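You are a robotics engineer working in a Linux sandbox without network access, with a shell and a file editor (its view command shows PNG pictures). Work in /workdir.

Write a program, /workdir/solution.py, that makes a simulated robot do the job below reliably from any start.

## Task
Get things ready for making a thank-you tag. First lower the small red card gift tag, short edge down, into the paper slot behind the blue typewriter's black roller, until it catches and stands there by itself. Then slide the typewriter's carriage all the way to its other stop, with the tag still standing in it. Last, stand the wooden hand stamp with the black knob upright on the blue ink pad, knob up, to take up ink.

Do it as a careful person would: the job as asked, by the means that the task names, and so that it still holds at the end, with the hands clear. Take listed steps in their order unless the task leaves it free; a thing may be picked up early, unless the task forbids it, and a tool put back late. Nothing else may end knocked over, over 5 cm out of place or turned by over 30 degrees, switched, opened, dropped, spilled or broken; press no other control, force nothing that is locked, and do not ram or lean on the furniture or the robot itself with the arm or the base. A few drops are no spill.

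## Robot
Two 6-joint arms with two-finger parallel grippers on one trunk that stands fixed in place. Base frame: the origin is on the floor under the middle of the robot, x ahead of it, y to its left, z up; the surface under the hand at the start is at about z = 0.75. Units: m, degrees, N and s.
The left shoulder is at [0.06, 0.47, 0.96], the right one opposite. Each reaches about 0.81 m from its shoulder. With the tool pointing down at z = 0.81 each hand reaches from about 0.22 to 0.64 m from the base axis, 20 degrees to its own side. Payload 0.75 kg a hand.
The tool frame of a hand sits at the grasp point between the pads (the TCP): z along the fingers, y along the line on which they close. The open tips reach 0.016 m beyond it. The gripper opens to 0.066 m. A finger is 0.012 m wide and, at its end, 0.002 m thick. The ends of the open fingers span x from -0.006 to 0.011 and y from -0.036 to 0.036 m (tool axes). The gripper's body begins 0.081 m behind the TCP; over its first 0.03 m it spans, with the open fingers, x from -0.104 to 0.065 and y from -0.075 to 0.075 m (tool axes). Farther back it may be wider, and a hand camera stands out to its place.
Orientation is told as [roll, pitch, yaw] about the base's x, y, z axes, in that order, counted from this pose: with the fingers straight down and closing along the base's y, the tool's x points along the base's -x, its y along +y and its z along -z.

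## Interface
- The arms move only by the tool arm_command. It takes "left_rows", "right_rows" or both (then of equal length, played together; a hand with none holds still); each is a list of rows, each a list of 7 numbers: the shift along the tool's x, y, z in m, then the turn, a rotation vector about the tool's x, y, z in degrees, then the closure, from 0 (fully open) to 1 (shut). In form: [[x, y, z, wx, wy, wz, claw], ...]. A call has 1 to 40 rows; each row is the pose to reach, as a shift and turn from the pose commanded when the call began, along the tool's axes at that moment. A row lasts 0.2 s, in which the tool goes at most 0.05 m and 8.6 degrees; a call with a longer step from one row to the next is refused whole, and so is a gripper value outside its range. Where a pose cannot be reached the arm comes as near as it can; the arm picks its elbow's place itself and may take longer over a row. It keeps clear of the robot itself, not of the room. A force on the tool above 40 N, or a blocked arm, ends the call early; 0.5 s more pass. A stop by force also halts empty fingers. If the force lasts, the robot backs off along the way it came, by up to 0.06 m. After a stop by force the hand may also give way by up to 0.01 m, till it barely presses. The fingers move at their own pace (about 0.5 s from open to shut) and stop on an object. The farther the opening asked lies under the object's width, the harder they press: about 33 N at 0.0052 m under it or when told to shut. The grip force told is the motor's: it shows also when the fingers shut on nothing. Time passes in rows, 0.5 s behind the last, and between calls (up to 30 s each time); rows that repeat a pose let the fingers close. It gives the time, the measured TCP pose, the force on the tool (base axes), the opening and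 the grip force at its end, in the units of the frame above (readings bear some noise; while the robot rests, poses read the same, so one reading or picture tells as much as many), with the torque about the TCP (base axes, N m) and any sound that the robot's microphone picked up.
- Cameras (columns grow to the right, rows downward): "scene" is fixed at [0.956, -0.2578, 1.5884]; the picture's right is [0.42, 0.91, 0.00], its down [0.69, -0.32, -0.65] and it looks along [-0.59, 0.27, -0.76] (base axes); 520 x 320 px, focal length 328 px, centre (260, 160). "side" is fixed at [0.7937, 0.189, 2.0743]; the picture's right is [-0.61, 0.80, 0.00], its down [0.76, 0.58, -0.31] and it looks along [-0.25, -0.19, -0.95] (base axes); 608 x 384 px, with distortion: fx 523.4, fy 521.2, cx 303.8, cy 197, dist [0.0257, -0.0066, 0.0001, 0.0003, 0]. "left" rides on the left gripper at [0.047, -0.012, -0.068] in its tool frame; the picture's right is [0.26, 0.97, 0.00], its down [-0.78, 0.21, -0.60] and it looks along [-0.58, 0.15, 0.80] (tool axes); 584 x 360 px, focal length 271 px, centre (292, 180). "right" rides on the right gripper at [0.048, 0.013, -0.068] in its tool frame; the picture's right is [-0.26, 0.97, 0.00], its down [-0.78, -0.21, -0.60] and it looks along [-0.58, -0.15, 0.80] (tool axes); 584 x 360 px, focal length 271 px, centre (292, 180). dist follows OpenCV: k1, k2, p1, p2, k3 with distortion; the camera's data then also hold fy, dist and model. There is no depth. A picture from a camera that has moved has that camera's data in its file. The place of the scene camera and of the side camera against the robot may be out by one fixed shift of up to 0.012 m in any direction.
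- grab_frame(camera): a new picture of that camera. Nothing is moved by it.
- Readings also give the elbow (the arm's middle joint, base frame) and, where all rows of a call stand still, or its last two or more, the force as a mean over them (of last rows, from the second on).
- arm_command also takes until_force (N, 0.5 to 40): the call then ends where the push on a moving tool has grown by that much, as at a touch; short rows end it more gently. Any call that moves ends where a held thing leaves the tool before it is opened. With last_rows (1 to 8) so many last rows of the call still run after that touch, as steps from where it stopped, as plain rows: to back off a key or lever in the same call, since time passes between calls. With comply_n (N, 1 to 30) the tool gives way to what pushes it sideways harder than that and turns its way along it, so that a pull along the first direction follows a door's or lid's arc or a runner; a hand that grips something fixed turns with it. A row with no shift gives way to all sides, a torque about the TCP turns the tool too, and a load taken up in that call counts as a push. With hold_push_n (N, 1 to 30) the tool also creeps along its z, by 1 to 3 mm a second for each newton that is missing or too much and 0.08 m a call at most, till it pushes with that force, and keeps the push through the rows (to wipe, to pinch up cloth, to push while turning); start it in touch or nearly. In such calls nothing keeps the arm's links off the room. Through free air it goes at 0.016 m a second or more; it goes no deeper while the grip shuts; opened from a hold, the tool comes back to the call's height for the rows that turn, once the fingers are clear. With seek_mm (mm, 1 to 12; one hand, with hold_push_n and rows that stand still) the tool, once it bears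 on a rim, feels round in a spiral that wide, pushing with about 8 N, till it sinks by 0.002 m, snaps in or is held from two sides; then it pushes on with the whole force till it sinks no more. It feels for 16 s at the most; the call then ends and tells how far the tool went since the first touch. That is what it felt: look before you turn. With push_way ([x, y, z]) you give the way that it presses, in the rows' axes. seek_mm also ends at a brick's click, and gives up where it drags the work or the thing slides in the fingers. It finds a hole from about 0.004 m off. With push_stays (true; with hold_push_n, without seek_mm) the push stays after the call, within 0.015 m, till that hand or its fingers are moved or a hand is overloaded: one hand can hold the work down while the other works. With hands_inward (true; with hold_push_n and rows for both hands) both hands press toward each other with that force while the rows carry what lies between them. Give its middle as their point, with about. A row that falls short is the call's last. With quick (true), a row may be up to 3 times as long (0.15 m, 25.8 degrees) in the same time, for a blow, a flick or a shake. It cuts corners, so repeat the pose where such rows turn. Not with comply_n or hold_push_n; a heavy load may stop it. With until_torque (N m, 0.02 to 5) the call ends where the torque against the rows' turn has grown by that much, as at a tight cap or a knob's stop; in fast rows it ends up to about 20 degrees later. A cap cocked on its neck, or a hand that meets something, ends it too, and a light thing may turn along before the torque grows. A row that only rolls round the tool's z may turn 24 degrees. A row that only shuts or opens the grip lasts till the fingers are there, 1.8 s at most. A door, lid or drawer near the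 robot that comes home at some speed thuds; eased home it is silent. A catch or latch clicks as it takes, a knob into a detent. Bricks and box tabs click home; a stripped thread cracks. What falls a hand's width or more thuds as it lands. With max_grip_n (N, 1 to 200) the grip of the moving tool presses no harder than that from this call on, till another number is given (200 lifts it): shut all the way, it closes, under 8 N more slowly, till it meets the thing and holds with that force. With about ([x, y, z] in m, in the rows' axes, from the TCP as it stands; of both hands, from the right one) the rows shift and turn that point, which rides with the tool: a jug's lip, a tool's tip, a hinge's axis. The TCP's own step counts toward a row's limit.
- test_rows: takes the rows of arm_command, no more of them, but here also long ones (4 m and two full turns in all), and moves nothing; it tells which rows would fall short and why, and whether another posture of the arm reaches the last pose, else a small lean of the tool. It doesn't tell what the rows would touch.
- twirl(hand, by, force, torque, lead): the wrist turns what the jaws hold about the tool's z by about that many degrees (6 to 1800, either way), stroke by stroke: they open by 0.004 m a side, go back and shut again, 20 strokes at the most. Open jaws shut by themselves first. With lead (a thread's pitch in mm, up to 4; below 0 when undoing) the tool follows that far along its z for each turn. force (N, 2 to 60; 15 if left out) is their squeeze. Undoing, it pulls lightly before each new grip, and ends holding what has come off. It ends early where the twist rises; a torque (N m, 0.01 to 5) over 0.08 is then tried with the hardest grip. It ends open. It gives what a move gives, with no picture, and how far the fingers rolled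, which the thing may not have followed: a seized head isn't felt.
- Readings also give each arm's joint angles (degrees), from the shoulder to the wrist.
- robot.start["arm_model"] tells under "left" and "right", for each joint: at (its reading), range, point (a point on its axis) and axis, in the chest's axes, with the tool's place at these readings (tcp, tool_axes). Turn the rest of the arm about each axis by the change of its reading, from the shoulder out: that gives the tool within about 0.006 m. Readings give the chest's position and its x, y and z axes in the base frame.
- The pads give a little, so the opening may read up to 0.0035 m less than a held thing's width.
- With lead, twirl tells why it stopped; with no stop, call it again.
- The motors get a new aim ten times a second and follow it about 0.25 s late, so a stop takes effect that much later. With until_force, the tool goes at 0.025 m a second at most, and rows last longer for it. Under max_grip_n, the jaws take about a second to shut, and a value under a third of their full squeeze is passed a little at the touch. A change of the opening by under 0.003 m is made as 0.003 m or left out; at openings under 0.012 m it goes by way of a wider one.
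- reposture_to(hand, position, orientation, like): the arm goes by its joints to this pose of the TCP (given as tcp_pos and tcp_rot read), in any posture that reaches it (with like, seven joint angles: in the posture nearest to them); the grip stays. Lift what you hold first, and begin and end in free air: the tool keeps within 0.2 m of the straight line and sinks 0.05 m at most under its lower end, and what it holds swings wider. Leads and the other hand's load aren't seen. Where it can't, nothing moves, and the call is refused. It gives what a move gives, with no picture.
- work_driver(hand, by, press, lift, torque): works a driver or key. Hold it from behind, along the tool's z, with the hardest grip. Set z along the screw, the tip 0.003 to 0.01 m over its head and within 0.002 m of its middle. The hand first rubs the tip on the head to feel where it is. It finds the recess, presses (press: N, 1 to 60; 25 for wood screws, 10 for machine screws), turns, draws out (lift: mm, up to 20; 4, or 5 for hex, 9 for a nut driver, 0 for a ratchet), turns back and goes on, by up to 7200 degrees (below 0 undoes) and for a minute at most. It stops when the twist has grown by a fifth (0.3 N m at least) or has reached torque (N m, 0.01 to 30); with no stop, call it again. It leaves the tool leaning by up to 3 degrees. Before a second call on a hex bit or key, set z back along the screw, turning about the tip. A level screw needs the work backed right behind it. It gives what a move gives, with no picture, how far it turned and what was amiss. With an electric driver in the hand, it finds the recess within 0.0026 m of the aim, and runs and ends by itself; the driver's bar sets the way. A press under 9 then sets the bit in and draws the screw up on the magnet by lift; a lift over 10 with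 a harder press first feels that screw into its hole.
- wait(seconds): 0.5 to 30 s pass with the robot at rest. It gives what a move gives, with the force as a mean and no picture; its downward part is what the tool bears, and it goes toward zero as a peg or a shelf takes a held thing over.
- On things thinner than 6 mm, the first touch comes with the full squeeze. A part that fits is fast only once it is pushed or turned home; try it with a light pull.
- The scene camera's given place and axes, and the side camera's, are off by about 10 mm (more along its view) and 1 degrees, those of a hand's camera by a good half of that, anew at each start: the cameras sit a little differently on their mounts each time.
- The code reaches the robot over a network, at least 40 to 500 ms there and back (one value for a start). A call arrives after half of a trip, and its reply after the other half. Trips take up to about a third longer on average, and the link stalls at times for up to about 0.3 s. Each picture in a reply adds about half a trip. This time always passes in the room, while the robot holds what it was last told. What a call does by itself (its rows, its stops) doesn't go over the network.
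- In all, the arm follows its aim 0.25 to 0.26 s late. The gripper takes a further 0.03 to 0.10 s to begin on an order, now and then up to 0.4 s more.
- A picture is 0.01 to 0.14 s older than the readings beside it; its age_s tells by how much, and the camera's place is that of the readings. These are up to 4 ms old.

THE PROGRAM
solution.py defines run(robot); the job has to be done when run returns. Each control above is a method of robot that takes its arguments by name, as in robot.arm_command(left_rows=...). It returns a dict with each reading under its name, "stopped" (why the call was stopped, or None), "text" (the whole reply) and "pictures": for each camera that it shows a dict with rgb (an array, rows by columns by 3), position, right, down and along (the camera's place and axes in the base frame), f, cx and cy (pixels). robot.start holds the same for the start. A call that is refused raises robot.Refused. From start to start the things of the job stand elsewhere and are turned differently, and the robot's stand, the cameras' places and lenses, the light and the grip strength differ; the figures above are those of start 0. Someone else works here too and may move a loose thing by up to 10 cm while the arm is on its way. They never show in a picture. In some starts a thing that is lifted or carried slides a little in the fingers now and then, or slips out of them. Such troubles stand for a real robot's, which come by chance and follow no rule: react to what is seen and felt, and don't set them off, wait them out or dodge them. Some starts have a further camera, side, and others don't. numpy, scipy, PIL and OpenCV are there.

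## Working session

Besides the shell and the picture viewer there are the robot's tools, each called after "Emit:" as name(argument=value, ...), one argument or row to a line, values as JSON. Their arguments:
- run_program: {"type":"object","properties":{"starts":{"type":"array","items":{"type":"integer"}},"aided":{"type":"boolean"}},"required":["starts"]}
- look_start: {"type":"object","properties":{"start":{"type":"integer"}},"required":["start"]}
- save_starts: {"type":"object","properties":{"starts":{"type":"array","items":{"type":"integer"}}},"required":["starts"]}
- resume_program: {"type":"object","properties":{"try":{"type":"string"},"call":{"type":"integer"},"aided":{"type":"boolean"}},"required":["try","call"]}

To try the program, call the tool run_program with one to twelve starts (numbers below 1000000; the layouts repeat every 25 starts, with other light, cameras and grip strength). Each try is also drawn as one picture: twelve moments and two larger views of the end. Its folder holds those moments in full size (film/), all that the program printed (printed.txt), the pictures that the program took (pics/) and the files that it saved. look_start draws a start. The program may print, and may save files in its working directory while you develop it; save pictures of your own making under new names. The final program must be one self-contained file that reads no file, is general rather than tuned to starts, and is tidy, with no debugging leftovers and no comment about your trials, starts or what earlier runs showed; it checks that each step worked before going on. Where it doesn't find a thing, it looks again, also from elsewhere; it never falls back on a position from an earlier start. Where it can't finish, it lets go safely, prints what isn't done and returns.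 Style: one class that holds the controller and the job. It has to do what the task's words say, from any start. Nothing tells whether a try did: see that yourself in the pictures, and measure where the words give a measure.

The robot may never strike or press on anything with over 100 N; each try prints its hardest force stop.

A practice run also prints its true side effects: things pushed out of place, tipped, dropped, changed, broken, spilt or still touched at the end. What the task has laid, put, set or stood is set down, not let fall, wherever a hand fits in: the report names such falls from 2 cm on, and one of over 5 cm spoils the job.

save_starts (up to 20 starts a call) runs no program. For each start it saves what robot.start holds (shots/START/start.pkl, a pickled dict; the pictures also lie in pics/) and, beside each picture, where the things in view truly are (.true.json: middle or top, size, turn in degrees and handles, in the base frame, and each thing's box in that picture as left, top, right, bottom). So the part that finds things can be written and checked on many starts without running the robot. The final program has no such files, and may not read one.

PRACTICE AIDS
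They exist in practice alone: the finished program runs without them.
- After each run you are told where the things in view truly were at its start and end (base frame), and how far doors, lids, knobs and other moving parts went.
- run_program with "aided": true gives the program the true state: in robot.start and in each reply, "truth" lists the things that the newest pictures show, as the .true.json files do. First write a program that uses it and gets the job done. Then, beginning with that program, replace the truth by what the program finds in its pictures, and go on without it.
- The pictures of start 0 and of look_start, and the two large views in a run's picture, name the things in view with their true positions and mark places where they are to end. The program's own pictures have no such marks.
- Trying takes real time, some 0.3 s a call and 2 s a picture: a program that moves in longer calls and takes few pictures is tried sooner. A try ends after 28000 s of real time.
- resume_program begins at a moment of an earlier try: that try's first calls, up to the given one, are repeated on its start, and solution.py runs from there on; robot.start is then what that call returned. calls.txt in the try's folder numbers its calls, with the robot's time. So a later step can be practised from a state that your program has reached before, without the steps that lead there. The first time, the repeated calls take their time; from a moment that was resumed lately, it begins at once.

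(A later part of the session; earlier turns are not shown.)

```bash
cd /workdir && cat src/p3_core.py
```

```text
class Trouble(Exception):
    """A step of the job cannot be finished."""


class TagJob:
    """Moves the arms, keeps track of where everything is, and does the job."""

    def __init__(self, robot):
        self.robot = robot
        start = robot.start
        chest = frame_from(start["chest position"], start["chest axes"])
        self.arms = {hand: make_arm(start["arm_model"][hand], chest) for hand in HANDS}
        self.fixed_cameras = [camera for camera in start["pictures"] if camera not in HANDS]
        models = {"typewriter": typewriter_model(), "carriage": carriage_model(), "tag": tag_model(),
                  "stamp": stamp_model(), "pad": pad_model()}
        names = [*HANDS, *(hand + " arm" for hand in HANDS), *(camera + " eye" for camera in start["pictures"]), *models]
        self.bodies = {name: SimpleNamespace(model=models.get(name), parent=None, anchor=None, home=None,
                                             slot=slice(6 * k, 6 * k + 6)) for k, name in enumerate(names)}
        self.error = np.zeros(6 * len(names))
        self.spread = np.zeros((len(self.error),) * 2)
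        self.dice, self.leniency = np.random.default_rng(0), 0.0
        self.note(start)
        for hand, arm in self.arms.items():
            arm.aim, arm.seen_at = arm.angles, arm.angles
            self.doubt_arm(hand)
        for camera, picture in start["pictures"].items():
            stated = make_view(picture).stated
            if camera in HANDS:
                self.place(camera + " eye", inverse(self.arms[camera].read) @ stated, (5, 4, 6, 0.6, 0.6, 0.6), camera)
            else:
                self.place(camera + " eye", stated, (12, 12, 12, 1, 1, 1))

    # ------------------------------------------------------------ moving

    def note(self, reply):
        """Takes in the readings of a reply."""
        self.reply = reply
        for hand, arm in self.arms.items():
            turn = Rotation.from_euler("xyz", reply[hand + "_tcp_rot"], degrees=True).as_matrix() @ TOOL_DOWN
            arm.read = pose(reply[hand + "_tcp_pos"], turn)
            arm.angles = solve(arm, arm.read, np.array(reply[hand + "_joint angles"])[JOINTS])[0]
            arm.width, arm.force = reply[hand + "_width"], np.array(reply[hand + "_wrist_force"])

    def reach(self, hand, goal, near):
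        """The joint readings, near the given ones, at which the hand truly is at a pose, and whether it gets there."""
        offsets = self.error[self.bodies[hand + " arm"].slot]
        angles, reached = solve(self.arms[hand], goal @ inverse(self.on_parent(hand, self.error)), near + offsets)
        return angles - offsets, reached

    def posture(self, hand, goal, near=None):
        """Joint angles for a pose with room to spare at every joint, close to the given ones; None if there are none."""
        arm = self.arms[hand]
        near = arm.angles if near is None else near
        angles, reached = self.reach(hand, goal, np.r_[np.clip(near[:3], (-40, 0, 60), (60, 40, 130)), near[3:]])
        if not reached:
            angles, reached = self.reach(hand, goal, np.array([15.0, 20, 100, 0, 60, 0]))
        found = []
        for flip in (0, 1) if reached else ():
            option = angles * [1, 1, 1, 1, 1 - 2 * flip, 1] + [0, 0, 0, 180 * flip, 0, 180 * flip]
            option[[3, 5]] = (option[[3, 5]] + 180) % 360 - 180
            option, fine = self.reach(hand, goal, option)
            if fine and np.allclose(option, np.clip(option, *(arm.limits + JOINT_ROOM))):
                found.append(option)
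        return min(found, key=lambda option: np.abs(option - near).sum() + abs(option[3]), default=None)

    def swing(self, hand, goal, angles=None):
        """Goes to a pose in free air by the joints, in shorter hops where the arm refuses a long one."""
        arm = self.arms[hand]
        angles = self.posture(hand, goal) if angles is None else angles
        if angles is None:
            raise Trouble(f"the {hand} hand cannot reach {goal[:3, 3].round(2)}")
        hops = [angles]
        while hops:
            tool = forward(arm, hops[-1])[0]
            turn = Rotation.from_matrix(tool[:3, :3] @ TOOL_DOWN).as_euler("xyz", degrees=True)
            try:
                self.note(self.robot.reposture_to(hand=hand, position=tool[:3, 3].tolist(), orientation=turn.tolist(),
                                                  like=np.insert(hops[-1], 2, 0).tolist()))
            except self.robot.Refused as refusal:
                if np.abs(hops[-1] - arm.angles).max() < 12:
                    raise Trouble(f"the {hand} arm refused to move: {refusal}")
                hops.append(0.55 * arm.angles + 0.45 * hops[-1])
                continue
            arm.aim = hops.pop()
            if self.reply["stopped"]:
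                arm.aim = arm.angles
                raise Trouble(f"the {hand} hand was stopped: {self.reply['stopped']}")

    def send(self, hand, aims, **options):
        """Commands these joint angles one after the other, as rows; tells whether they all ran."""
        arm = self.arms[hand]
        steps = []
        for last, aim in zip([arm.aim, *aims], aims):
            far, turn = gap(forward(arm, last)[0], forward(arm, aim)[0])
            steps.extend(np.linspace(last, aim, int(max(far / 0.04, turn / 7)) + 2)[1:])
        for first in range(0, len(steps), 40):
            origin = inverse(forward(arm, arm.aim)[0])
            frames = [origin @ forward(arm, aim)[0] for aim in steps[first:first + 40]]
            rows = [np.r_[frame[:3, 3], np.degrees(turn_of(frame)), arm.claw].tolist() for frame in frames]
            self.note(self.robot.arm_command(**{hand + "_rows": rows}, **options))
            if self.reply["stopped"] or "out of reach" in self.reply["text"]:
                arm.aim = arm.angles
                return False
            arm.aim = steps[first + len(rows) - 1]
        _, points, axes = forward(arm, arm.angles)
        felt = JOINT_GIVE[0] * np.cross(axes[0], points[4] - points[0]) @ arm.force
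        if abs(arm.angles[0] - arm.aim[0] - felt) > 1.3:  # under a high load the arm may give way unasked
            arm.aim = arm.angles - (felt, 0, 0, 0, 0, 0)
        return True

    def glide(self, hand, goal, pace=0.03, free=True):
        """Goes straight to a pose, leading each joint by the play that its friction causes; like send."""
        arm = self.arms[hand]
        origin = self.where(hand)
        far, turn = gap(origin, goal)
        angles = turned_at = arm.angles
        lag, way, aims = arm.angles - arm.aim, np.zeros(6), []
        for share in np.linspace(0, 1, int(max(far, turn / 220) / pace) + 2)[1:]:
            angles, reached = self.reach(hand, between(origin, goal, share), angles)
            if not reached:
                raise Trouble(f"the {hand} hand cannot reach {goal[:3, 3].round(2)}")
            moves = np.abs(angles - turned_at) > 0.08
            way = np.where(moves, np.sign(angles - turned_at), way)
            turned_at = np.where(moves, angles, turned_at)
            lag = np.where(moves, np.where(way > 0, *arm.play), lag)
            aims.append(angles - lag)
        done = self.send(hand, aims)
        if done and free:
            learned = arm.play + 0.6 * np.array([way > 0, way < 0]) * (arm.angles - arm.aim - arm.play)
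            arm.play = JOINT_PLAY + np.clip(learned - JOINT_PLAY, -PLAY_RANGE, PLAY_RANGE)
        return done

    def move(self, hand, goal, within=0.01, pace=0.03):
        """Goes straight to a pose in free air and corrects until it is within that distance."""
        for _ in range(5):
            if not self.glide(hand, goal, pace):
                raise Trouble(f"the {hand} hand was stopped: {self.reply['stopped']}")
            far, turn = gap(self.where(hand), goal)
            if far + 0.001 * turn < within:
                return

    def haul(self, hand, goal, force):
        """Draws what is held to a pose, leading each joint by its play and by what the force takes, then eases off."""
        arm = self.arms[hand]
        angles = self.reach(hand, goal, arm.angles)[0]
        tool, points, axes = forward(arm, angles)
        way = solve(arm, pose(0.006 * unit(force)) @ tool, angles)[0] - angles
        aim = angles - np.where(way > 0, *arm.play) + JOINT_GIVE * (np.cross(axes, tool[:3, 3] - points) @ force)
        rows = int(gap(forward(arm, arm.aim)[0], forward(arm, aim)[0])[0] / 0.005) + 2
        return self.send(hand, [*np.linspace(arm.aim, aim, rows + 1)[1:], aim, aim, aim - way])

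    def relax(self, hand):
        """Takes the strain out of an arm that holds on to something."""
        arm = self.arms[hand]
        self.send(hand, list(np.linspace(arm.aim, arm.angles - arm.play.mean(axis=0), 4)[1:]))

    def withdraw(self, hand):
        """Takes a hand out by the way it came in, and up to where it and its load clear everything."""
        arm = self.arms[hand]
        way_in, arm.way_in = arm.way_in, None
        if way_in is not None:
            self.move(hand, way_in, pace=0.015)
        rise = SAFE_HEIGHT + 0.04 * (self.bodies["tag"].parent == hand) - self.where(hand)[2, 3]
        if rise > 0.015:
            self.move(hand, pose((0, 0, rise)) @ self.where(hand))

    def park(self, hand):
        self.withdraw(hand)
        self.swing(hand, aiming((0.38, 0.42 if hand == "left" else -0.42, SAFE_HEIGHT), heading(0, 0), (0, 1, 0)))

    def grip(self, hand, width, **options):
        arm = self.arms[hand]
        arm.claw = float(np.clip(1 - width / FULL_OPENING, 0, 1))
        self.send(hand, [arm.aim] * 4, **options)

    # ------------------------------------------------------------ knowing where things are
    # Each body has a pose in its parent's frame, and one Kalman filter holds the errors of all these poses
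    # (mm and degrees). An arm's errors are the offsets of its six joint readings.

    def on_parent(self, name, error):
        body = self.bodies[name]
        error = error[body.slot]
        if name.endswith(" arm"):
            arm = self.arms[name.split()[0]]
            return forward(arm, arm.angles + error)[0]
        return pose(error[:3] / 1000) @ body.anchor @ pose(turn=np.radians(error[3:]))

    def where(self, name):
        """The pose of a body in the base frame."""
        parent, own = self.bodies[name].parent, self.on_parent(name, self.error)
        return self.where(parent) @ own if parent else own

    def place(self, name, anchor, doubt, parent=None):
        """Sets a body's pose anew; doubt is in mm along the parent's axes and degrees about its own."""
        body = self.bodies[name]
        body.anchor, body.parent = anchor, parent
        self.error[body.slot] = self.spread[body.slot] = self.spread[:, body.slot] = 0
        self.loosen(name, doubt)

    def loosen(self, name, doubt):
        slot = self.bodies[name].slot
        self.spread[slot, slot] += np.diag(np.square(doubt))

    def doubt_arm(self, hand):
        """Forgets what has been learnt about an arm's errors."""
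        self.place(hand + " arm", None, JOINT_DOUBT)
        self.place(hand, pose(FINGER_MIDDLE), (1, 1, 2, 0.4, 0.6, 0.3), hand + " arm")

    def known(self, name):
        return self.bodies[name].anchor is not None

    def beliefs(self):
        return self.error.copy(), self.spread.copy(), {name: copy(body) for name, body in self.bodies.items()}

    def believe(self, beliefs):
        self.error, self.spread = beliefs[0].copy(), beliefs[1].copy()
        self.bodies = {name: copy(body) for name, body in beliefs[2].items()}

    def picture(self, camera):
        """A new view; the hands' errors have drifted with their postures since the last one."""
        for hand, arm in self.arms.items():
            drift = np.sqrt(min(np.linalg.norm(arm.angles - arm.seen_at) / 100, 1) + 0.03)
            self.loosen(hand, drift * np.array([1.3, 1.3, 1.3, 0.3, 0.3, 0.3]))
            self.bodies[hand].model, arm.seen_at = gripper_model(max(arm.width, 0)), arm.angles
        view = make_view(self.robot.grab_frame(camera=camera)["pictures"][camera])
        view.eye = camera + " eye"
        return view

    def seen_from(self, view, name):
        return inverse(self.where(view.eye)) @ self.where(name)

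    def outline_of(self, view, name, points=400):
        """The outline that a body should show, with about so many points at most."""
        scene = [(body.model, self.seen_from(view, other)) for other, body in self.bodies.items()
                 if body.model is not None and self.known(other)]
        return outline(view, self.bodies[name].model, self.seen_from(view, name), scene, points)

    def slopes(self, view, name, points):
        """Pixels of a body's points, and how they change with each error."""
        eye, placed = inverse(self.where(view.eye)), apply(self.where(name), points)
        pixels = project(view, apply(eye, placed))
        slopes = np.zeros(pixels.shape + self.error.shape)
        for link, sign in ((name, 1), (view.eye, -1)):
            while link:
                body, undone = self.bodies[link], inverse(self.where(link))
                parent = self.where(body.parent) if body.parent else np.eye(4)
                for k in range(body.slot.start, body.slot.stop):
                    nudged = self.on_parent(link, self.error + 0.001 * (np.arange(len(self.error)) == k))
                    moved = project(view, apply(eye @ parent @ nudged @ undone, placed))
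                    slopes[..., k] += sign * (moved - pixels) / 0.001
                link = body.parent
        return pixels, slopes

    def correct(self, view, name, points, targets, normals, softness, prior):
        """Moves the errors so that points come to their targets along the normals; gives the spread that is left."""
        for _ in range(2):
            pixels, slopes = self.slopes(view, name, points)
            slopes = np.einsum("nak,na->nk", slopes, normals)
            miss = ((targets - pixels) * normals).sum(axis=1)
            weights = min(1, 60 / len(miss)) / (1 + (miss / softness) ** 2) / EDGE_NOISE ** 2
            spread = np.linalg.solve(np.eye(len(prior)) + self.spread @ (slopes.T * weights) @ slopes, self.spread)
            self.error = prior + spread @ (slopes.T * weights) @ (miss + slopes @ (self.error - prior))
        return (spread + spread.T) / 2

    def align(self, view, name):
        """Shifts and turns a body's outline onto the picture, as far as it is in doubt."""
        line = self.outline_of(view, name, 150)
        if len(line.points) < 8:
            return
        slopes = self.slopes(view, name, line.points)[1].mean(axis=0)
        radius = np.clip(3 * np.sqrt(np.linalg.eigvalsh(slopes @ self.spread @ slopes.T)[-1]), 4, 80)
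        centre, options = line.pixels.mean(axis=0), []
        for roll in np.radians([0, -3, 3, -6, 6] if radius > 12 else [0]):
            pixels = (line.pixels - centre) @ cv2.Rodrigues(np.array([0, 0, roll]))[0][:2, :2] + centre
            shift, score = best_shift(view, line, pixels, radius)
            options.append((score, pixels + shift))
        targets = max(options, key=lambda option: option[0])[1]
        self.correct(view, name, line.points, targets, line.out, 100, self.error)

    def settle(self, view, name, prior):
        """Draws a body's outline onto the nearest borders. Gives the share of it that shows, and the new spread."""
        share, spread = 0, self.spread
        for reach in (9, 6, 4, 3, 3):
            line = self.outline_of(view, name)
            offsets, clear = find_edges(view, line, reach)
            good = clear > 0.27
            if good.sum() < 10:
                return 0, spread
            share = line.weight @ (good & (np.abs(offsets) < line.slack))
            targets = line.pixels + offsets[:, None] * line.out
            spread = self.correct(view, name, line.points[good], targets[good], line.out[good], reach / 4, prior)
        return share, spread

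    def fit(self, view, name, needed=0.0, tries=8, discount=0.0):
        """Fits a body to a view. Gives the share of its outline that shows, or 0 and no change if that is too little."""
        prior, needed = self.error, max(needed, NEEDED[name] - max(discount, self.leniency))
        best = (0, prior, self.spread)
        for attempt in range(tries):
            self.error = self.dice.multivariate_normal(prior, 2 * self.spread, check_valid="ignore") if attempt else prior
            self.align(view, name)
            share, spread = self.settle(view, name, prior)
            if share > max(best[0], needed):
                best = (share, self.error, spread)
            if best[0] > 0.89 - 0.015 * attempt:
                break
        share, self.error, self.spread = best
        return share

    def refit(self, view, name, doubt):
        """Fits a body that has hardly shifted or, failing that, has shifted by about the doubt given; like fit."""
        before = self.beliefs()
        best, after = 0, before
        for scale in (0.15, 1):
            self.believe(before)
            self.loosen(name, scale * np.array(doubt))
            share = self.fit(view, name, best + 0.05, 4)
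            if share:
                best, after = share, self.beliefs()
            if best > 0.88:
                break
        self.believe(after)
        return best

    def over_pad(self, frame):
        return self.known("pad") and (np.abs((inverse(self.where("pad")) @ frame)[:2, 3]) < (0.052, 0.04)).all()

    def guesses(self, view, name, height):
        """Poses at this height in which a thing might stand in a view, each with a score."""
        clues, middle, period, _ = CLUES[name]
        eye, model = self.where(view.eye), self.bodies[name].model
        scene = [(self.bodies[hand].model, self.seen_from(view, hand)) for hand in HANDS]
        for x, y in patches(view, eye, [(colour, height + z, radius) for colour, z, radius in clues]):
            if name == "stamp" and self.over_pad(upright(x, y, 0, 0)) != (height > 0):
                continue
            for yaw in np.radians(np.arange(0, period, 15)):
                frame = upright(x, y, height, yaw) @ pose([-middle, 0, 0])
                seen = inverse(eye) @ frame
                line = outline(view, model, seen, scene + [(model, seen)], 120)
                if len(line.points) >= 12:
                    radius = np.clip(0.7 * clues[0][2] * view.f / seen[2, 3], 4, 50)
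                    shift, score = best_shift(view, line, line.pixels, radius)
                    ends = rays_at(view, line.pixels.mean(axis=0) + [[0, 0], shift]) @ eye[:3, :3].T
                    slide = np.diff(ends * (TABLE_TOP + height + clues[0][1] - eye[2, 3]) / ends[:, 2:], axis=0)[0]
                    yield score, pose(slide) @ frame

    def find(self, view, name, needed):
        """Searches a whole view for a thing. Gives its share like fit."""
        guesses = [guess for height in CLUES[name][3] for guess in self.guesses(view, name, height)]
        best, before = 0, self.beliefs()
        after = before
        for _, frame in sorted(guesses, key=lambda guess: -guess[0])[:4]:
            self.believe(before)
            self.place(name, frame, (10, 10, 2, 0.3, 0.3, 8))
            prior, spread = self.error, self.spread
            share = self.fit(view, name, needed, 2)
            if share > best:
                self.spread = spread
                self.loosen(name, (300, 300, 0, 0, 0, 90))  # the guess itself is no evidence
                self.spread = self.settle(view, name, prior)[1]
                best, after = share, self.beliefs()
        self.believe(after)
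        return best
```

```bash
cd /workdir && cat src/p4_job.py
```

```text
    def spot(self, view, name):
        """Finds a loose thing in a view, near where it was or anywhere else; tells whether it showed."""
        before = self.beliefs()
        near = self.known(name) and self.refit(view, name, (12, 12, 0, 0, 0, 8))
        if near < NEEDED[name] + 0.2:
            after = self.beliefs()
            self.believe(before)
            if self.find(view, name, max(NEEDED[name], near) + 0.08):
                return True
            self.believe(after)
        return near > 0

    def see_typewriter(self, view, search=False, discount=0.0):
        """Fits the typewriter and its carriage to a view; tells whether the typewriter showed."""
        seen = self.known("typewriter") and self.fit(view, "typewriter", discount=discount)
        if search and seen < 0.85 and self.find(view, "typewriter", seen + 0.05):
            seen = True
            if not self.known("carriage"):
                self.place("carriage", pose(), (0.5, 0, 0.7, 0, 0, 0), "typewriter")
            self.loosen("carriage", (0, 3, 0, 0, 0, 0))
        if seen and not self.fit(view, "carriage", discount=discount) and search:
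            self.refit(view, "carriage", (0, 30, 0, 0, 0, 0))
        return seen > 0

    def watch_typewriter(self, hand, discount=0.0):
        """A hand's view of the typewriter, which has to be where it was; if need be, one from higher up."""
        for again in (False, True):
            if again:
                self.move(hand, pose((0, 0, 0.03)) @ self.where(hand))
            view = self.picture(hand)
            if self.see_typewriter(view, discount=discount):
                return view
        raise Trouble("the typewriter does not show where it was")

    def look_round(self):
        """Looks for everything that is loose with the fixed cameras; tells whether the typewriter showed."""
        seen = False
        for camera in self.fixed_cameras:
            view = self.picture(camera)
            seen |= self.see_typewriter(view, True)
            for name in ("tag", "pad", "stamp"):
                if self.bodies[name].parent is None:
                    self.spot(view, name)
        return seen

    def overlook(self, hand, x, y):
        """A pose at a safe height from which the hand's camera sees a place on the table, clear of the fingers."""
        out = np.array([x, y]) - self.arms[hand].points[0, :2]
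        azimuth = np.degrees(np.arctan2(out[1], out[0]))
        tilt = np.clip(100 * (np.linalg.norm(out) - 0.45), -15, 25)
        tool = aiming((0, 0, SAFE_HEIGHT), heading(azimuth, tilt), heading(azimuth + 90, 90))
        eye = self.bodies[hand + " eye"].anchor[:3, 3]
        seen = apply(tool, eye + 0.33 * unit([-0.38, -5 * eye[1], 1]))
        return pose((x - seen[0], y - seen[1], 0)) @ tool

    def seek(self, hand, name):
        """Looks for a loose thing with a hand's camera: first where it was last seen, then from other places."""
        places = [self.where(name)[:2, 3]] if self.known(name) else []
        for x, y in places + LOOKOUTS[hand]:
            if self.posture(hand, self.overlook(hand, x, y)) is not None:
                self.swing(hand, self.overlook(hand, x, y))
                view = self.picture(hand)
                self.see_typewriter(view)
                if self.spot(view, name):
                    return
        raise Trouble(f"the {name} is nowhere to be seen")

    def sight_typewriter(self, hand):
        """Looks at the typewriter from two postures, which also tells how far the arm's joint readings are off."""
        side, sightings = 1 if hand == "left" else -1, 0
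        for x, y, azimuth, tilt in ((-0.15, 0.07, 180, 10), (-0.1, 0.2, -90, 20), (-0.18, 0.12, 180, 0),
                                    (-0.05, 0.17, -130, 25), (-0.2, 0.03, 180, 15)):
            frame = self.where("typewriter") if self.known("typewriter") else upright(0.5, -0.05, 0, 0)
            closing = (0, 1, 0) if azimuth == 180 else heading(side * azimuth + 90, 90)
            goal = frame @ aiming((x, side * y, SAFE_HEIGHT - TABLE_TOP), heading(side * azimuth, tilt), closing)
            if sightings < 2 and self.posture(hand, goal) is not None:
                self.swing(hand, goal)
                sightings += self.see_typewriter(self.picture(hand), True)
        self.park(hand)
        if not sightings:
            raise Trouble("the typewriter is nowhere to be seen")

    def survey(self):
        """Learns where each hand's camera sits from the fingers that it shows, and finds the things."""
        for hand, side in zip(HANDS, (1, -1)):
            self.withdraw(hand)
            for x, y in ((0.39, 0.44), (0.45, 0.38), (0.42, 0.52)):
                self.swing(hand, aiming((x, side * y + 0.04, SAFE_HEIGHT), heading(180, 15), (0, 1, 0)))
                view = self.picture(hand)
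                self.bodies[hand].model = gripper_model(self.arms[hand].width, DARK)
                if self.fit(view, hand, tries=20):
                    break
            else:
                raise Trouble(f"the {hand} camera does not show the fingers")
        self.look_round()
        for hand in HANDS:
            self.sight_typewriter(hand)

    # ------------------------------------------------------------ holding things

    def lane(self, tool):
        """The way out from a grasp: a little up, back along the fingers, then straight up."""
        back = pose((0, 0, 0.012)) @ tool @ pose((0, 0, -0.08))
        return [tool, back, pose((0, 0, SAFE_HEIGHT - back[2, 3])) @ back]

    def in_hand(self, name):
        return self.bodies[name].parent == CARRIER[name]

    def take_up(self, name, held, doubt):
        """Shuts the fingers on a thing, which from now on goes with the hand."""
        self.grip(CARRIER[name], 0)
        self.bodies[name].home = self.where(name)
        self.place(name, held, doubt, CARRIER[name])

    def check_hold(self, name, view=None):
        """Measures how a thing sits in the fingers, and forgets where it is if it has left them."""
        hand = CARRIER[name]
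        view = view or self.picture(hand)
        seen = any(self.refit(view, name, scale * SLIDES[name]) for scale in (1, 2.5))
        if not (seen if name == "tag" else self.arms[hand].width > 0.008):
            self.place(name, None, np.zeros(6))
            raise Trouble(f"the {name} is not in the fingers")

    def carrying(self, name, goal):
        """The hand's pose at which what it holds is at this goal."""
        return goal @ inverse(self.where(name)) @ self.where(CARRIER[name])

    def set_down(self, name, goal):
        """Lowers a thing the last bit to where it rests, lets go of it and draws back."""
        hand = CARRIER[name]
        self.glide(hand, pose((0, 0, -0.003)) @ self.carrying(name, goal), 0.004, False)
        self.relax(hand)
        self.place(name, goal, (3, 3, 1, 1, 1, 3))
        self.grip(hand, KNOB_OPENING)
        self.arms[hand].way_in = self.lane(self.where(hand))[1]
        self.move(hand, self.arms[hand].way_in, pace=0.015)

    def put_back(self, name):
        """Takes what a hand holds back to where it came from."""
        hand, home = CARRIER[name], self.bodies[name].home
        self.withdraw(hand)
        low, back, top = self.lane(self.carrying(name, home))
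        self.swing(hand, top)
        self.move(hand, back)
        self.move(hand, pose((0, 0, 0.012)) @ low, 0.003, 0.015)
        self.set_down(name, home)
        self.withdraw(hand)

    # ------------------------------------------------------------ the tag

    def tag_in_slot(self, height):
        """The tag's pose with its foot at this height. It comes in a little from the side, toward the slot's middle."""
        aside = 0.005 + 0.4 * (height - SLOT_FLOOR)
        return self.where("carriage") @ pose((SLOT_MOUTH, -aside, height + TAG_HALF), (0, np.pi / 2, 0))

    def tag_foot(self):
        """The middle of the tag's lower edge in the carriage's frame, and how far the tag leans (degrees)."""
        tag = inverse(self.where("carriage")) @ self.where("tag")
        return apply(tag, (TAG_HALF, 0, 0)), np.degrees(np.arccos(np.clip(-tag[2, 0], -1, 1)))

    def take_tag(self):
        """Takes the tag by a corner that overhangs its pot."""
        self.seek("right", "tag")
        if self.where("tag")[2, 3] < TABLE_TOP + POT_HEIGHT / 2:
            raise Trouble("the tag lies flat on the table")
        corner = (-0.041, -0.02, 0)
        for lean in (30, 35, 40, 45, 50):
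            held = inverse(aiming(corner, heading(lean, 90), (0, 0, 1)))
            angles = self.posture("right", self.tag_in_slot(SLOT_LIP + 0.03) @ inverse(held))
            if angles is not None and angles[2] > 48:
                break

        def goal(back, up):
            grasp = aiming(corner, heading(lean, 80), (0, 0, 1))
            return pose((0, 0, up)) @ self.where("tag") @ grasp @ pose((0, 0, -back))

        self.swing("right", goal(0.08, 0.13))
        self.grip("right", 0.032)
        self.arms["right"].way_in = goal(0.08, 0.03)
        for back, up in ((0.08, 0.03), (0.04, 0.004), (0, 0.004)):
            self.move("right", goal(back, up), 0.003 if back else 0.002, 0.03 if back else 0.015)
            seen = self.spot(self.picture("right"), "tag")
            if not seen or gap(self.where("right"), goal(back, up))[0] > 0.006 + 0.4 * back:
                raise Trouble("the tag is not where it was")
        self.take_up("tag", held, (3, 0.5, 3, 1.5, 1.5, 3))
        self.arms["right"].way_in = None
        self.move("right", pose((0, 0, 0.05)) @ self.where("right"), pace=0.015)
        self.check_hold("tag")
        self.withdraw("right")

    def lower_to(self, height):
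        """Brings the tag's foot to a height over or in the slot. Gives where both hands' cameras then see the foot."""
        moved = self.glide("right", self.carrying("tag", self.tag_in_slot(height)), 0.008, height > SLOT_LIP)
        self.refit(self.watch_typewriter("left"), "tag", SLIDES["tag"])
        view = self.picture("right")
        self.see_typewriter(view)
        self.check_hold("tag", view)
        foot, lean = self.tag_foot()
        astray = abs(foot[0]) > 0.005 or foot[2] > max(height, SLOT_FLOOR + 0.006) + 0.006 or lean > 8
        if not moved or astray and height < SLOT_LIP:
            raise Trouble("the tag does not go straight into the slot")
        return foot

    def lower_tag(self):
        """Lowers the tag in stages to the slot's floor and lets go of it, while the other hand's camera watches."""
        self.swing("left", self.where("carriage") @ aiming((-0.06, 0.2, 0.22), heading(-80, 28), (1, 0.17, 0)))
        self.watch_typewriter("left")
        self.swing("right", pose((0, -0.03, 0)) @ self.carrying("tag", self.tag_in_slot(SLOT_LIP + 0.08)))
        self.check_hold("tag")
        for above in (0.04, 0.02):
            self.lower_to(SLOT_LIP + above)
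        if all(abs(self.lower_to(SLOT_LIP + 0.008)[0] - SLOT_MOUTH) > near for near in (0.002, 0.002, 0.0025, 0.004)):
            raise Trouble("the tag does not line up with the slot")
        for depth in (0.005, 0.02):
            self.lower_to(SLOT_LIP - depth)
        if all(self.lower_to(SLOT_FLOOR - 0.001)[2] > SLOT_FLOOR + near for near in (0.002, 0.003, 0.005)):
            raise Trouble("the tag does not reach the slot's floor")
        self.place("tag", inverse(self.where("carriage")) @ self.where("tag"), (2, 2, 1, 2, 5, 2), "carriage")
        self.grip("right", 0.03)
        self.arms["right"].way_in = self.where("right") @ pose((0, 0, -0.06))
        self.withdraw("right")
        self.park("left")

    def inspect(self):
        """Looks at the carriage from above, and makes sure that the tag stands in it."""
        self.swing("right", self.where("carriage") @ aiming((-0.11, -0.13, 0.26), heading(50, 5), heading(140, 90)))
        view = self.watch_typewriter("right")
        self.refit(view, "carriage", (0, 15, 0, 0, 0, 0))
        seen = any(self.refit(view, "tag", (2, along, 2, 2, 8, 8)) for along in (8, 30))
        middle = (inverse(self.where("carriage")) @ self.where("tag"))[:3, 3] - (0, 0, SLOT_FLOOR + TAG_HALF)
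        if not seen or (np.abs(middle) > (0.012, 0.06, 0.01)).any() or self.tag_foot()[1] > 20:
            raise Trouble("the tag does not stand in the slot")

    def insert_tag(self):
        if self.bodies["tag"].parent is None:
            self.take_tag()
        if self.in_hand("tag"):
            self.lower_tag()
        self.inspect()

    # ------------------------------------------------------------ the carriage

    def travel(self):
        return (inverse(self.where("typewriter")) @ self.where("carriage"))[1, 3]

    def take_roller(self):
        """Shuts the right hand on the roller's right knob, with the fingertips next to the carriage's end plate."""
        def knob(back, up):
            fingers = heading(81, 43)
            grasp = aiming(np.add(ROLLER_END, (0, -back, up)), fingers, np.cross(fingers, (0, 1, 0)))
            return self.where("carriage") @ grasp

        self.swing("right", knob(0.04, 0.15))
        self.grip("right", 0.045)
        self.watch_typewriter("right")
        self.move("right", knob(0.015, 0.04), 0.004)
        self.watch_typewriter("right", 0.2)  # from so near, much of the outline lies in shade
        self.arms["right"].way_in = knob(0.02, 0.05)
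        self.move("right", knob(0, 0), 0.003, 0.015)
        self.grip("right", 0, max_grip_n=20)

    def push_carriage(self):
        """Pushes the carriage along until it goes no farther or the hand leaves the line of its rail, and lets go."""
        arm, start, along = self.arms["right"], self.where("right"), self.where("typewriter")[:3, 1]
        first = travel = self.travel()
        lag, stalls, astray = 0, 0, arm.width < 0.018
        while not astray and stalls < np.clip(1000 * (TRAVEL - travel) + 2, 1, 5):
            aim = travel + lag + np.clip(TRAVEL + 0.002 - travel, 0.003, 0.024)
            moved = self.haul("right", pose((aim - first) * along) @ start, CARRIAGE_PUSH * along)
            shift = (self.where("right") - start)[:3, 3]
            last, travel = travel, first + shift @ along
            astray = np.linalg.norm(np.cross(shift, along)) > 0.006 or travel > TRAVEL + 0.012 or arm.width < 0.018
            stalls = stalls + 1 if travel - last < (0.0007 if moved else 0.0015) else 0
            lag = np.clip(aim - travel, 0, 0.012)
        self.relax("right")
        self.grip("right", 0.035, max_grip_n=200)
        doubt = 15 if astray else 3
        self.place("carriage", pose((0, min(travel, TRAVEL), 0)), (0.5, doubt, 0.7, 0, 0, 0), "typewriter")
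        self.loosen("typewriter", (doubt, doubt, 0, 0, 0, doubt / 5))
        arm.way_in = pose((0, -0.02, 0.05)) @ self.where("right")
        self.withdraw("right")
        if astray:
            raise Trouble("the hand has left the line of the carriage")
        self.watch_typewriter("right")

    def slide_carriage(self):
        if self.travel() < TRAVEL - 0.003:
            self.take_roller()
            self.push_carriage()
        self.inspect()
        if self.travel() < TRAVEL - 0.003:
            raise Trouble("the carriage is short of its stop")
        self.park("right")

    # ------------------------------------------------------------ the stamp

    def crowding(self, tool, held, travel):
        """The cost of how near a grasp's lane leads past the typewriter, with the carriage so far along."""
        low, back, top = (inverse(self.where("typewriter")) @ step for step in self.lane(tool))
        steps = [low, between(low, back, 0.3), between(low, back, 0.65), back, between(back, top, 0.3)]
        distance, room = room_by_typewriter(travel), np.inf
        for step in steps:
            room = min(room, distance(apply(step, hand_skin())), distance(apply(step @ held, stamp_skin())) + 0.006)
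            if room < 0.002:
                return np.inf
        return 3000 * max(0, 0.025 - room) + 10000 * max(0, 0.012 - room)

    def strain(self, tool):
        """The cost of how awkward a grasp's lane is for the left arm, and the joint angles at the lane's top."""
        arm, angles = self.arms["left"], self.posture("left", tool)
        headroom = apply(tool, hand_skin())[:, 2].min() - TABLE_TOP
        if angles is None or headroom < 0.008:
            return np.inf, arm.angles
        cost = 0
        for step in self.lane(tool):
            last, (angles, reached) = angles, self.reach("left", step, angles)
            spare = min(((angles - arm.limits - JOINT_ROOM) * [[1], [-1]]).min(), angles[4] * np.sign(last[4]) - 18)
            if not reached or spare < -7:
                return np.inf, arm.angles
            cost = max(cost, 4 * max(0, 3 - spare) + max(0, 35 - abs(angles[4])) + max(0, 55 - angles[2])
                       + 0.1 * abs(angles[3]))
        return cost + 8000 * max(0, 0.02 - headroom), angles

    def stamp_on_pad(self, turn, spot=(0, 0)):
        return self.where("pad") @ pose((*spot, PAD_HEIGHT), (0, 0, turn))

    def settings(self, held):
        """For each turn on the pad of the stamp, held like this: the cost of each spot, and the joint angles."""
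        costs, postures = np.full((len(TURNS), len(PAD_SPOTS)), np.inf), []
        for row, turn in zip(costs, TURNS):
            strain, angles = self.strain(self.stamp_on_pad(turn) @ inverse(held))
            if strain < np.inf:
                row[:] = [strain + self.crowding(self.stamp_on_pad(turn, spot) @ inverse(held), held, TRAVEL)
                          for spot in PAD_SPOTS]
            postures.append(angles)
        return costs, np.array(postures)

    def plan_grasp(self, travel):
        """The best grasp on the stamp's knob, the way to the pad included: its cost, pose and joint angles."""
        best = (np.inf, None, None)
        for tilt in KNOB_TILTS:
            if best[0] < abs(tilt) + 15:
                break
            first = aiming((0, 0, KNOB_HEIGHT), heading(0, tilt), (0, 1, 0))
            costs, postures = self.settings(inverse(first))
            for k, turn in enumerate(TURNS if costs.min() + abs(tilt) < best[0] else ()):
                grasp = pose(turn=(0, 0, turn)) @ first
                tool = self.where("stamp") @ grasp
                strain, angles = self.strain(tool)
                onward = costs + np.roll(overhang_costs(), k, axis=0) + swing_cost(postures, angles)[:, None]
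                cost = (abs(tilt) + strain + self.crowding(tool, inverse(grasp), travel) + onward.min()
                        + swing_cost(self.arms["left"].angles, angles))
                if cost < best[0]:
                    best = (cost, grasp, angles)
        return best

    def plan_setting(self):
        """The best pose on the pad for the stamp as it is held, and the joint angles atop its lane."""
        held = inverse(self.where("left")) @ self.where("stamp")
        costs, postures = self.settings(held)
        costs += overhang_costs() + swing_cost(postures, self.arms["left"].angles)[:, None]
        if costs.min() == np.inf:
            self.put_back("stamp")
            raise Trouble("there is no clear way to the pad with the stamp held like this")
        turn, spot = np.unravel_index(costs.argmin(), costs.shape)
        standing = self.stamp_on_pad(TURNS[turn], PAD_SPOTS[spot])
        angles = self.reach("left", self.lane(standing @ inverse(held))[2], postures[turn])[0]
        return inverse(self.where("pad")) @ standing, angles

    def check_unmoved(self, view, name, planned):
        """Makes sure, as far as a view tells, that a thing is near enough to where it was for the way planned."""
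        missing = len(self.outline_of(view, name).points) > 60 and not self.spot(view, name)
        far, turn = gap(planned, self.where(name))
        if missing or far > 0.02 or turn > 20:
            raise Trouble(f"the {name} is not where it was")

    def take_stamp(self):
        """Takes the stamp by its knob and lifts it."""
        _, grasp, angles = self.plan_grasp(TRAVEL if self.travel() > TRAVEL / 2 else 0)
        if grasp is None:
            raise Trouble("there is no clear way to take the stamp to the pad")
        planned = self.where("stamp")
        self.swing("left", None, angles)
        self.grip("left", KNOB_OPENING)
        self.arms["left"].way_in = self.lane(planned @ grasp)[1]
        for back in (0.09, 0.04, 0):
            self.move("left", self.where("stamp") @ grasp @ pose((0, 0, -back)), 0.003 + 0.05 * back, 0.015 + 0.2 * back)
            self.check_unmoved(self.picture("left"), "stamp", planned)
        self.take_up("stamp", inverse(grasp), (3, 1, 3, 2, 5, 5))
        self.move("left", pose((0, 0, 0.012)) @ self.where("left"), pace=0.01)
        self.withdraw("left")
        self.check_hold("stamp")

    def set_stamp(self):
        """Stands the stamp on the pad and lets go of it."""
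        standing, angles = self.plan_setting()
        planned = self.where("pad")
        self.swing("left", None, angles)
        self.check_hold("stamp")
        self.arms["left"].way_in = self.lane(self.carrying("stamp", planned @ standing))[1]
        for back in (0.08, 0.04, 0):
            goal = pose((0, 0, 0.012)) @ self.carrying("stamp", self.where("pad") @ standing) @ pose((0, 0, -back))
            self.move("left", goal, 0.004, 0.015 + 0.2 * back)
            view = self.picture("left")
            self.check_hold("stamp", view)
            self.check_unmoved(view, "pad", planned)
        self.set_down("stamp", self.where("pad") @ standing)
        self.withdraw("left")

    def inked(self):
        """Looks at the pad and the stamp; tells whether the stamp stands upright on the felt."""
        self.seek("left", "pad")
        self.seek("left", "stamp")
        stamp = inverse(self.where("pad")) @ self.where("stamp")
        return stamp[2, 2] > 0.99 and (np.abs(stamp[:3, 3] - (0, 0, PAD_HEIGHT)) < (0.03, 0.022, 0.005)).all()

    def take_stamp_early(self):
        """Picks the stamp up at once if the carriage is going to be in the way of that."""
        if not self.in_hand("stamp") and not self.inked() and self.plan_grasp(TRAVEL)[0] > self.plan_grasp(0)[0] + 15:
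            self.take_stamp()

    def ink_stamp(self):
        if not self.in_hand("stamp") and not self.inked():
            self.take_stamp()
        if self.in_hand("stamp"):
            self.set_stamp()
            if not self.inked():
                raise Trouble("the stamp does not stand upright on the pad")
        self.park("left")

    # ------------------------------------------------------------ the whole job

    def regroup(self, afresh):
        """Takes both hands out of the way and finds out how things stand; afresh, also how far the arms are off."""
        for name, hand in CARRIER.items():
            self.withdraw(hand)
            with suppress(Trouble):
                if self.in_hand(name):
                    self.check_hold(name)
        for hand in HANDS:
            self.park(hand)
        if not self.look_round() or afresh:
            for name, hand in CARRIER.items():
                if not self.in_hand(name):
                    self.doubt_arm(hand)
                    self.sight_typewriter(hand)

    def persist(self, step):
        """Does a step; after a setback it regroups and begins the step anew, a few times."""
        for attempt in range(1, TRIES + 1):
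            try:
                self.leniency = 0.04 * max(0, attempt - 2)
                if attempt > 1:
                    self.regroup(attempt > 2)
                return step()
            except (Trouble, self.robot.Refused) as trouble:
                print(f"Setback: {trouble}.")
        raise Trouble("too many setbacks")

    def let_go(self):
        """Puts back what the hands hold and takes them out of the way, as far as that can be done."""
        for name, hand in CARRIER.items():
            with suppress(Trouble, self.robot.Refused):
                if self.in_hand(name):
                    self.put_back(name)
                self.park(hand)

    def run(self):
        parts = [("standing the tag in the slot", [self.survey, self.insert_tag]),
                 ("sliding the carriage to its other stop", [self.take_stamp_early, self.slide_carriage]),
                 ("standing the stamp on the ink pad", [self.ink_stamp]),
                 ("making sure that the tag and the carriage have stayed", [self.slide_carriage])]
        try:
            while parts:
                for step in parts[0][1]:
                    self.persist(step)
                del parts[0]
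        except Trouble:
            self.let_go()
        print("Not done: " + "; ".join(label for label, _ in parts) + "." if parts else "The job is done.")


def run(robot):
    TagJob(robot).run()
```

```bash
cd /workdir && cp src/sol.py solution.py && python -c "import ast;ast.parse(open('solution.py').read())" && cat dev/wrap_dbg.py dev/dbg.py dev/x_shift.py dev/x_rest.py dev/res.py && grep -n "out of reach" -B3 -A3 runs/048_start50/log.txt | head -60
```

```text
import sys; sys.path.insert(0,'/workdir/dev')
from dbg import run
import sys,pickle,traceback; sys.path.insert(0,'/workdir/src')
import sol; from sol import *
f=lambda v,n=1:' '.join(f'{a:5.{n}f}' for a in v)
def draw(v,lines,g=0.75):
    im=(255*(v.rgb[...,::-1]/255)**g).astype(np.uint8); im=cv2.resize(im,None,fx=2,fy=2,interpolation=cv2.INTER_CUBIC)
    for px,c in lines:
        for p in px: cv2.circle(im,tuple(int(round(a*8)) for a in (p+.5)*2-.5),9,c,-1,cv2.LINE_AA,3)
    return im
class Dbg(TagJob):
    def __init__(s,robot):
        s.L=open('log.txt','w'); s.n=0; s.depth=0; s.views=[]; s.cur=None
        super().__init__(robot)
    def log(s,*a): print(*a,file=s.L,flush=True)
    def note(s,r):
        super().note(r)
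        t=r.get('text','')
        extra=[l for l in t.split('\n') if l and not l.startswith(('time','left_','right_','chest','truth','left joints','right joints','stops so far'))]
        if extra and s.n: s.log('   TEXT',extra[:4])
    def flush(s):
        if s.cur is not None:
            v,lines=s.cur; im=draw(v,list(lines.values())); cv2.putText(im,f'{s.n} {v.eye}',(4,24),0,.8,(0,255,0),2); cv2.imwrite(f'v{s.n:02d}.jpg',im); s.cur=None
    def picture(s,c):
        s.flush(); v=super().picture(c); s.n+=1; s.cur=(v,{}); s.log(f'PIC {s.n} {c}',*[x.name for x in traceback.extract_stack()[-6:-1] if x.name not in ('w','persist','run','<genexpr>','picture','watch_typewriter','check_hold','insert_tag','ink_stamp','slide_carriage','take_stamp_early')][-2:])
        s.views.append(dict(cam=c,rgb=v.rgb.astype(np.uint8),f=v.f,centre=v.centre,stated=v.stated,beliefs=s.beliefs(),widths={h:a.width for h,a in s.arms.items()},angles={h:a.angles for h,a in s.arms.items()}))
        return v
    def rel(s,name):
        b=s.bodies[name]; W=s.where(name); out=f'{f(W[:3,3]*1000)} rot {f(Rotation.from_matrix(W[:3,:3]).as_euler("xyz",degrees=True))}' if name!='tag' or b.parent is None else ''
        if name in HANDS: out='eye '+f(s.error[s.bodies[name+' eye'].slot])
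        if name=='carriage': out=f'travel {(inverse(s.where("typewriter"))@W)[1,3]*1000:.1f}'
        if name in('tag','stamp') and b.parent and s.known(name): out+=' err '+f(s.error[b.slot])
        if name=='tag' and b.parent and s.known('carriage'):
            T=inverse(s.where('carriage'))@W; out+=' | foot '+f(apply(T,[0.05,0,0])*1000)+' tilt '+f(np.degrees([T[0,0],T[1,0],T[0,1]]))
        return out
    def said(s,kind,view,name,sh):
        h=view.eye.split()[0]; b=s.bodies[h+' arm' if h in HANDS else view.eye]
        s.log(f'   {kind} {name:10s} {sh:.2f}',s.rel(name) if s.known(name) else '','| q',f(s.error[b.slot]),'| h',f(s.error[s.bodies[h].slot]) if h in HANDS else '')
        if s.known(name) and s.cur is not None and view is s.cur[0]: s.cur[1][name]=(s.outline_of(view,name).pixels,(0,255,0) if sh else (255,0,255))
    def fit(s,view,name,*a,**k):
        sh=super().fit(view,name,*a,**k)
        if not s.depth: s.said('fit ',view,name,sh)
        return sh
    def refit(s,view,name,*a,**k):
        s.depth+=1; sh=super().refit(view,name,*a,**k); s.depth-=1; s.said('refi',view,name,sh); return sh
    def haul(s,h,goal,*a,**k):
        r=super().haul(h,goal,*a,**k); s.rep(h,goal,'haul'); return r
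    def find(s,view,name,*a,**k):
        s.depth+=1; sh=super().find(view,name,*a,**k); s.depth-=1; s.said('find',view,name,sh); return sh
    def rep(s,h,goal,tag):
        arm=s.arms[h]
        s.log(h[0],tag,f(goal[:3,3]*1000,0),'| e',f((s.where(h)-goal)[:3,3]*1000),f'{gap(s.where(h),goal)[1]:.1f}','| q',f(arm.angles,0),'| lag',f(arm.angles-arm.aim,2),'| F',f(arm.force,0),('M '+f(s.reply[h+'_torque'],2)) if tag=='haul' else '',f"t {s.reply['time']:.0f}",(s.reply['stopped'] or '')[:70])
    def glide(s,h,goal,*a,**k):
        r=super().glide(h,goal,*a,**k); s.rep(h,goal,'glide'); return r
    def swing(s,h,goal,*a,**k):
        r=super().swing(h,goal,*a,**k); s.rep(h,goal if goal is not None else s.where(h),'swing'); return r
    def plan_grasp(s,t):
        b=super().plan_grasp(t); T=s.where('stamp')@b[1] if b[1] is not None else None
        s.log('PLAN',t,round(b[0],1),T is not None and (round(np.degrees(np.arccos(min(1,-T[2,2])))*-np.sign(T[2,0])),f(b[2],0))); return b
    def regroup(s,a):
        s.log('REGROUP',repr(getattr(s,'last',''))); return super().regroup(a)
    def persist(s,step):
        def w():
            try: return step()
            except Exception as e: s.last=e; s.log('TROUBLE',repr(e),[x.name for x in traceback.extract_tb(e.__traceback__)][1:]); print(f'[{step.__name__} pic {s.n}]',end=' '); raise
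        s.log('STEP',step.__name__); return super().persist(w)
    def relax(s,h):
        w=s.where(h); r=super().relax(h); s.rep(h,w,'relax'); return r
    def grip(s,h,w,**k):
        r=super().grip(h,w,**k); s.log(h[0],'grip',w,s.arms[h].width,s.reply[h+'_grasp_force'],'F',f(s.arms[h].force,0),s.reply['stopped'] or ''); return r
def run(robot):
    j=Dbg(robot)
    try: j.run()
    except Exception as e: traceback.print_exc(file=j.L); print('FAILED',repr(e),[x.name for x in traceback.extract_tb(e.__traceback__)][2:])
    finally:
        j.flush(); j.L.close(); pickle.dump(dict(views=j.views,start={k:v for k,v in robot.start.items()}),open('views.pkl','wb'))
from res import *
class X(Dbg):
    first=True
    def slide_carriage(self):
        if not self.first: return super().slide_carriage()
        self.first=False; arm=self.arms['right']; travel=0.072; doubt=15
        self.relax("right")
        self.grip("right", 0.035, max_grip_n=200)
        self.place("carriage", pose((0, min(travel, TRAVEL), 0)), (0.5, doubt, 0.7, 0, 0, 0), "typewriter")
        self.loosen("typewriter", (doubt, doubt, 0, 0, 0, doubt / 5))
        arm.way_in = pose((0, -0.02, 0.05)) @ self.where("right")
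        self.withdraw("right")
        raise Trouble("the hand has left the line of the carriage")
def go(robot):
    j=resumed(robot,'030_start50',32,X)
    try:
        for s in ('slide_carriage','ink_stamp','slide_carriage'): j.persist(getattr(j,s))
        print('finished')
    except Exception as e: traceback.print_exc()
    finally: finish(j)
from res import *
def go(robot,run,pic,steps,prep=None):
    j=resumed(robot,run,pic)
    try:
        if prep: prep(j)
        for s in steps: j.persist(getattr(j,s))
        print('finished')
    except Exception as e: traceback.print_exc()
    finally: finish(j)
import sys,pickle; sys.path.insert(0,'/workdir/dev')
from dbg import *
def resumed(robot,run,pic,cls=Dbg):
    d=pickle.load(open(f'/workdir/runs/{run}/views.pkl','rb')); now=robot.start
    class P:
        start=d['start']; Refused=robot.Refused
        def __getattr__(s,k): return getattr(robot,k)
    j=cls(P()); models={n:b.model for n,b in j.bodies.items()}
    j.believe(d['views'][pic-1]['beliefs'])
    for k,m in models.items():
        if m is not None: j.bodies[k].model=m
    j.note(now)
    for h,a in j.arms.items():
        a.aim=a.seen_at=a.angles; a.claw=1.0 if a.width<0.028 else float(np.clip(1-a.width/0.066,0,1))
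    return j
def finish(j):
    j.flush(); j.L.close(); pickle.dump(dict(views=j.views,start=dict(j.robot.start)),open('views.pkl','wb'))
91-l glide   264   153   835 | e   0.3  -0.5  -1.0 0.2 | q    71    29   102   -26    73   -44 | lag  0.14  0.31 -0.33  0.21  0.26 -0.32 | F     0    -4     5  t 264 
92-PIC 10 left take_stamp
93-   refi stamp      0.97 278.1 170.4 747.4 rot  -0.2   0.1 156.5 | q   1.6   0.5  -1.2  -3.5  -0.4   1.5 | h  -0.3   0.3   2.8  -0.4   0.4  -0.1
94:   TEXT ["left hand out of reach, approached as far as the arm can: row 2 (row 2: the arm would meet the robot's body; short by 0.003 m and 0.0 degrees)"]
95-l glide   278   170   802 | e  -5.8  -7.3  12.8 0.8 | q    69    30   104   -27    70   -43 | lag  0.00  0.00  0.00  0.00  0.00  0.00 | F    -0    -4     6  t 266 
96-TROUBLE Trouble('the left hand was stopped: None') ['ink_stamp', 'take_stamp', 'move']
97-REGROUP Trouble('the left hand was stopped: None')
--
127-l glide   264   151   835 | e  -0.5  -0.2   0.3 0.2 | q    71    29   102   -26    74   -44 | lag  0.22  0.02 -0.05  0.17  0.08 -0.21 | F     0    -3     5  t 291 
128-PIC 16 left take_stamp
129-   refi stamp      0.92 277.6 168.6 747.4 rot  -0.4   0.1 156.6 | q   1.6   0.6  -1.3  -3.4  -0.4   1.5 | h  -1.0   0.9   2.1  -0.5   0.4  -0.2
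130:   TEXT ["left hand out of reach, approached as far as the arm can: row 3 (row 3: the arm would meet the robot's body; short by 0.016 m and 0.0 degrees)"]
131-l glide   277   168   802 | e  -5.0  -7.0  12.6 0.1 | q    69    31   103   -27    71   -43 | lag  0.00  0.00  0.00  0.00  0.00  0.00 | F     1    -3     6  t 293 
132-TROUBLE Trouble('the left hand was stopped: None') ['ink_stamp', 'take_stamp', 'move']
133-REGROUP Trouble('the left hand was stopped: None')
--
181-l glide   263   152   835 | e  -0.0  -0.4  -0.4 0.3 | q    71    29   102   -26    73   -44 | lag  0.16  0.09 -0.16  0.39  0.07 -0.52 | F     1    -3     6  t 336 
182-PIC 26 left take_stamp
183-   refi stamp      0.97 277.5 169.3 747.5 rot  -0.5   0.1 156.1 | q   1.5   0.8  -1.4  -3.5  -0.4   1.6 | h  -0.5   0.1   1.3  -0.4   0.5  -0.0
184:   TEXT ["left hand out of reach, approached as far as the arm can: row 2 (row 2: the arm would meet the robot's body; short by 0.003 m and 0.0 degrees)"]
185-l glide   277   169   802 | e  -5.2  -7.4  13.9 0.5 | q    69    30   104   -28    70   -43 | lag  0.00  0.00  0.00  0.00  0.00  0.00 | F     1    -4     6  t 338 
186-TROUBLE Trouble('the left hand was stopped: None') ['ink_stamp', 'take_stamp', 'move']
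187-REGROUP Trouble('the left hand was stopped: None')
--
236-l glide   263   152   835 | e  -0.1  -0.5  -0.3 0.2 | q    71    28   102   -26    73   -44 | lag  0.16  0.04 -0.14  0.36  0.14 -0.52 | F     0    -4     5  t 384 
237-PIC 36 left take_stamp
238-   refi stamp      0.96 277.7 169.6 747.6 rot  -0.5   0.1 156.7 | q   1.6   0.7  -1.2  -3.5  -0.5   1.5 | h  -0.9   0.5   1.3  -0.3   0.5  -0.3
239:   TEXT ["left hand out of reach, approached as far as the arm can: row 2 (row 2: the arm would meet the robot's body; short by 0.003 m and 0.0 degrees)"]
240-l glide   277   169   803 | e  -5.4  -7.5  12.8 0.8 | q    69    30   104   -28    70   -43 | lag  0.00  0.00  0.00  0.00  0.00  0.00 | F     1    -5     6  t 386 
241-TROUBLE Trouble('the left hand was stopped: None') ['ink_stamp', 'take_stamp', 'move']
242-REGROUP Trouble('the left hand was stopped: None')
--
290-l glide   263   152   835 | e   0.0  -0.5  -0.2 0.2 | q    71    29   102   -26    73   -44 | lag  0.19  0.12 -0.26  0.35  0.36 -0.10 | F     0    -4     7  t 431 
291-PIC 46 left take_stamp
292-   refi stamp      0.96 277.4 169.8 747.7 rot  -0.5   0.1 156.6 | q   1.6   0.6  -1.3  -3.5  -0.4   1.5 | h  -0.8  -0.1   1.9  -0.3   0.5  -0.1
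293:   TEXT ["left hand out of reach, approached as far as the arm can: row 2 (row 2: the arm would meet the robot's body; short by 0.003 m and 0.0 degrees)"]
294-l glide   277   169   803 | e  -5.5  -7.4  13.0 0.6 | q    69    30   104   -28    70   -42 | lag  0.00  0.00  0.00  0.00  0.00  0.00 | F     0    -4     5  t 433 
295-TROUBLE Trouble('the left hand was stopped: None') ['ink_stamp', 'take_stamp', 'move']
296-REGROUP Trouble('the left hand was stopped: None')
--
344-l glide   263   152   835 | e   0.6  -0.2  -1.6 0.1 | q    71    29   102   -26    74   -43 | lag  0.15  0.31 -0.27  0.25  0.24 -0.18 | F     1    -4     6  t 480 
345-PIC 56 left take_stamp
346-   refi stamp      0.94 277.8 169.8 747.8 rot  -0.5   0.1 156.8 | q   1.6   0.7  -1.3  -3.5  -0.3   1.4 | h  -0.7   0.0   1.8  -0.3   0.3  -0.4
347:   TEXT ["left hand out of reach, approached as far as the arm can: row 2 (row 2: the arm would meet the robot's body; short by 0.005 m and 0.0 degrees)"]
348-l glide   277   169   803 | e  -5.6  -7.8  13.8 0.1 | q    69    31   103   -27    71   -43 | lag  0.00  0.00  0.00  0.00  0.00  0.00 | F     0    -3     6  t 482 
349-TROUBLE Trouble('the left hand was stopped: None') ['ink_stamp', 'take_stamp', 'move']
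```

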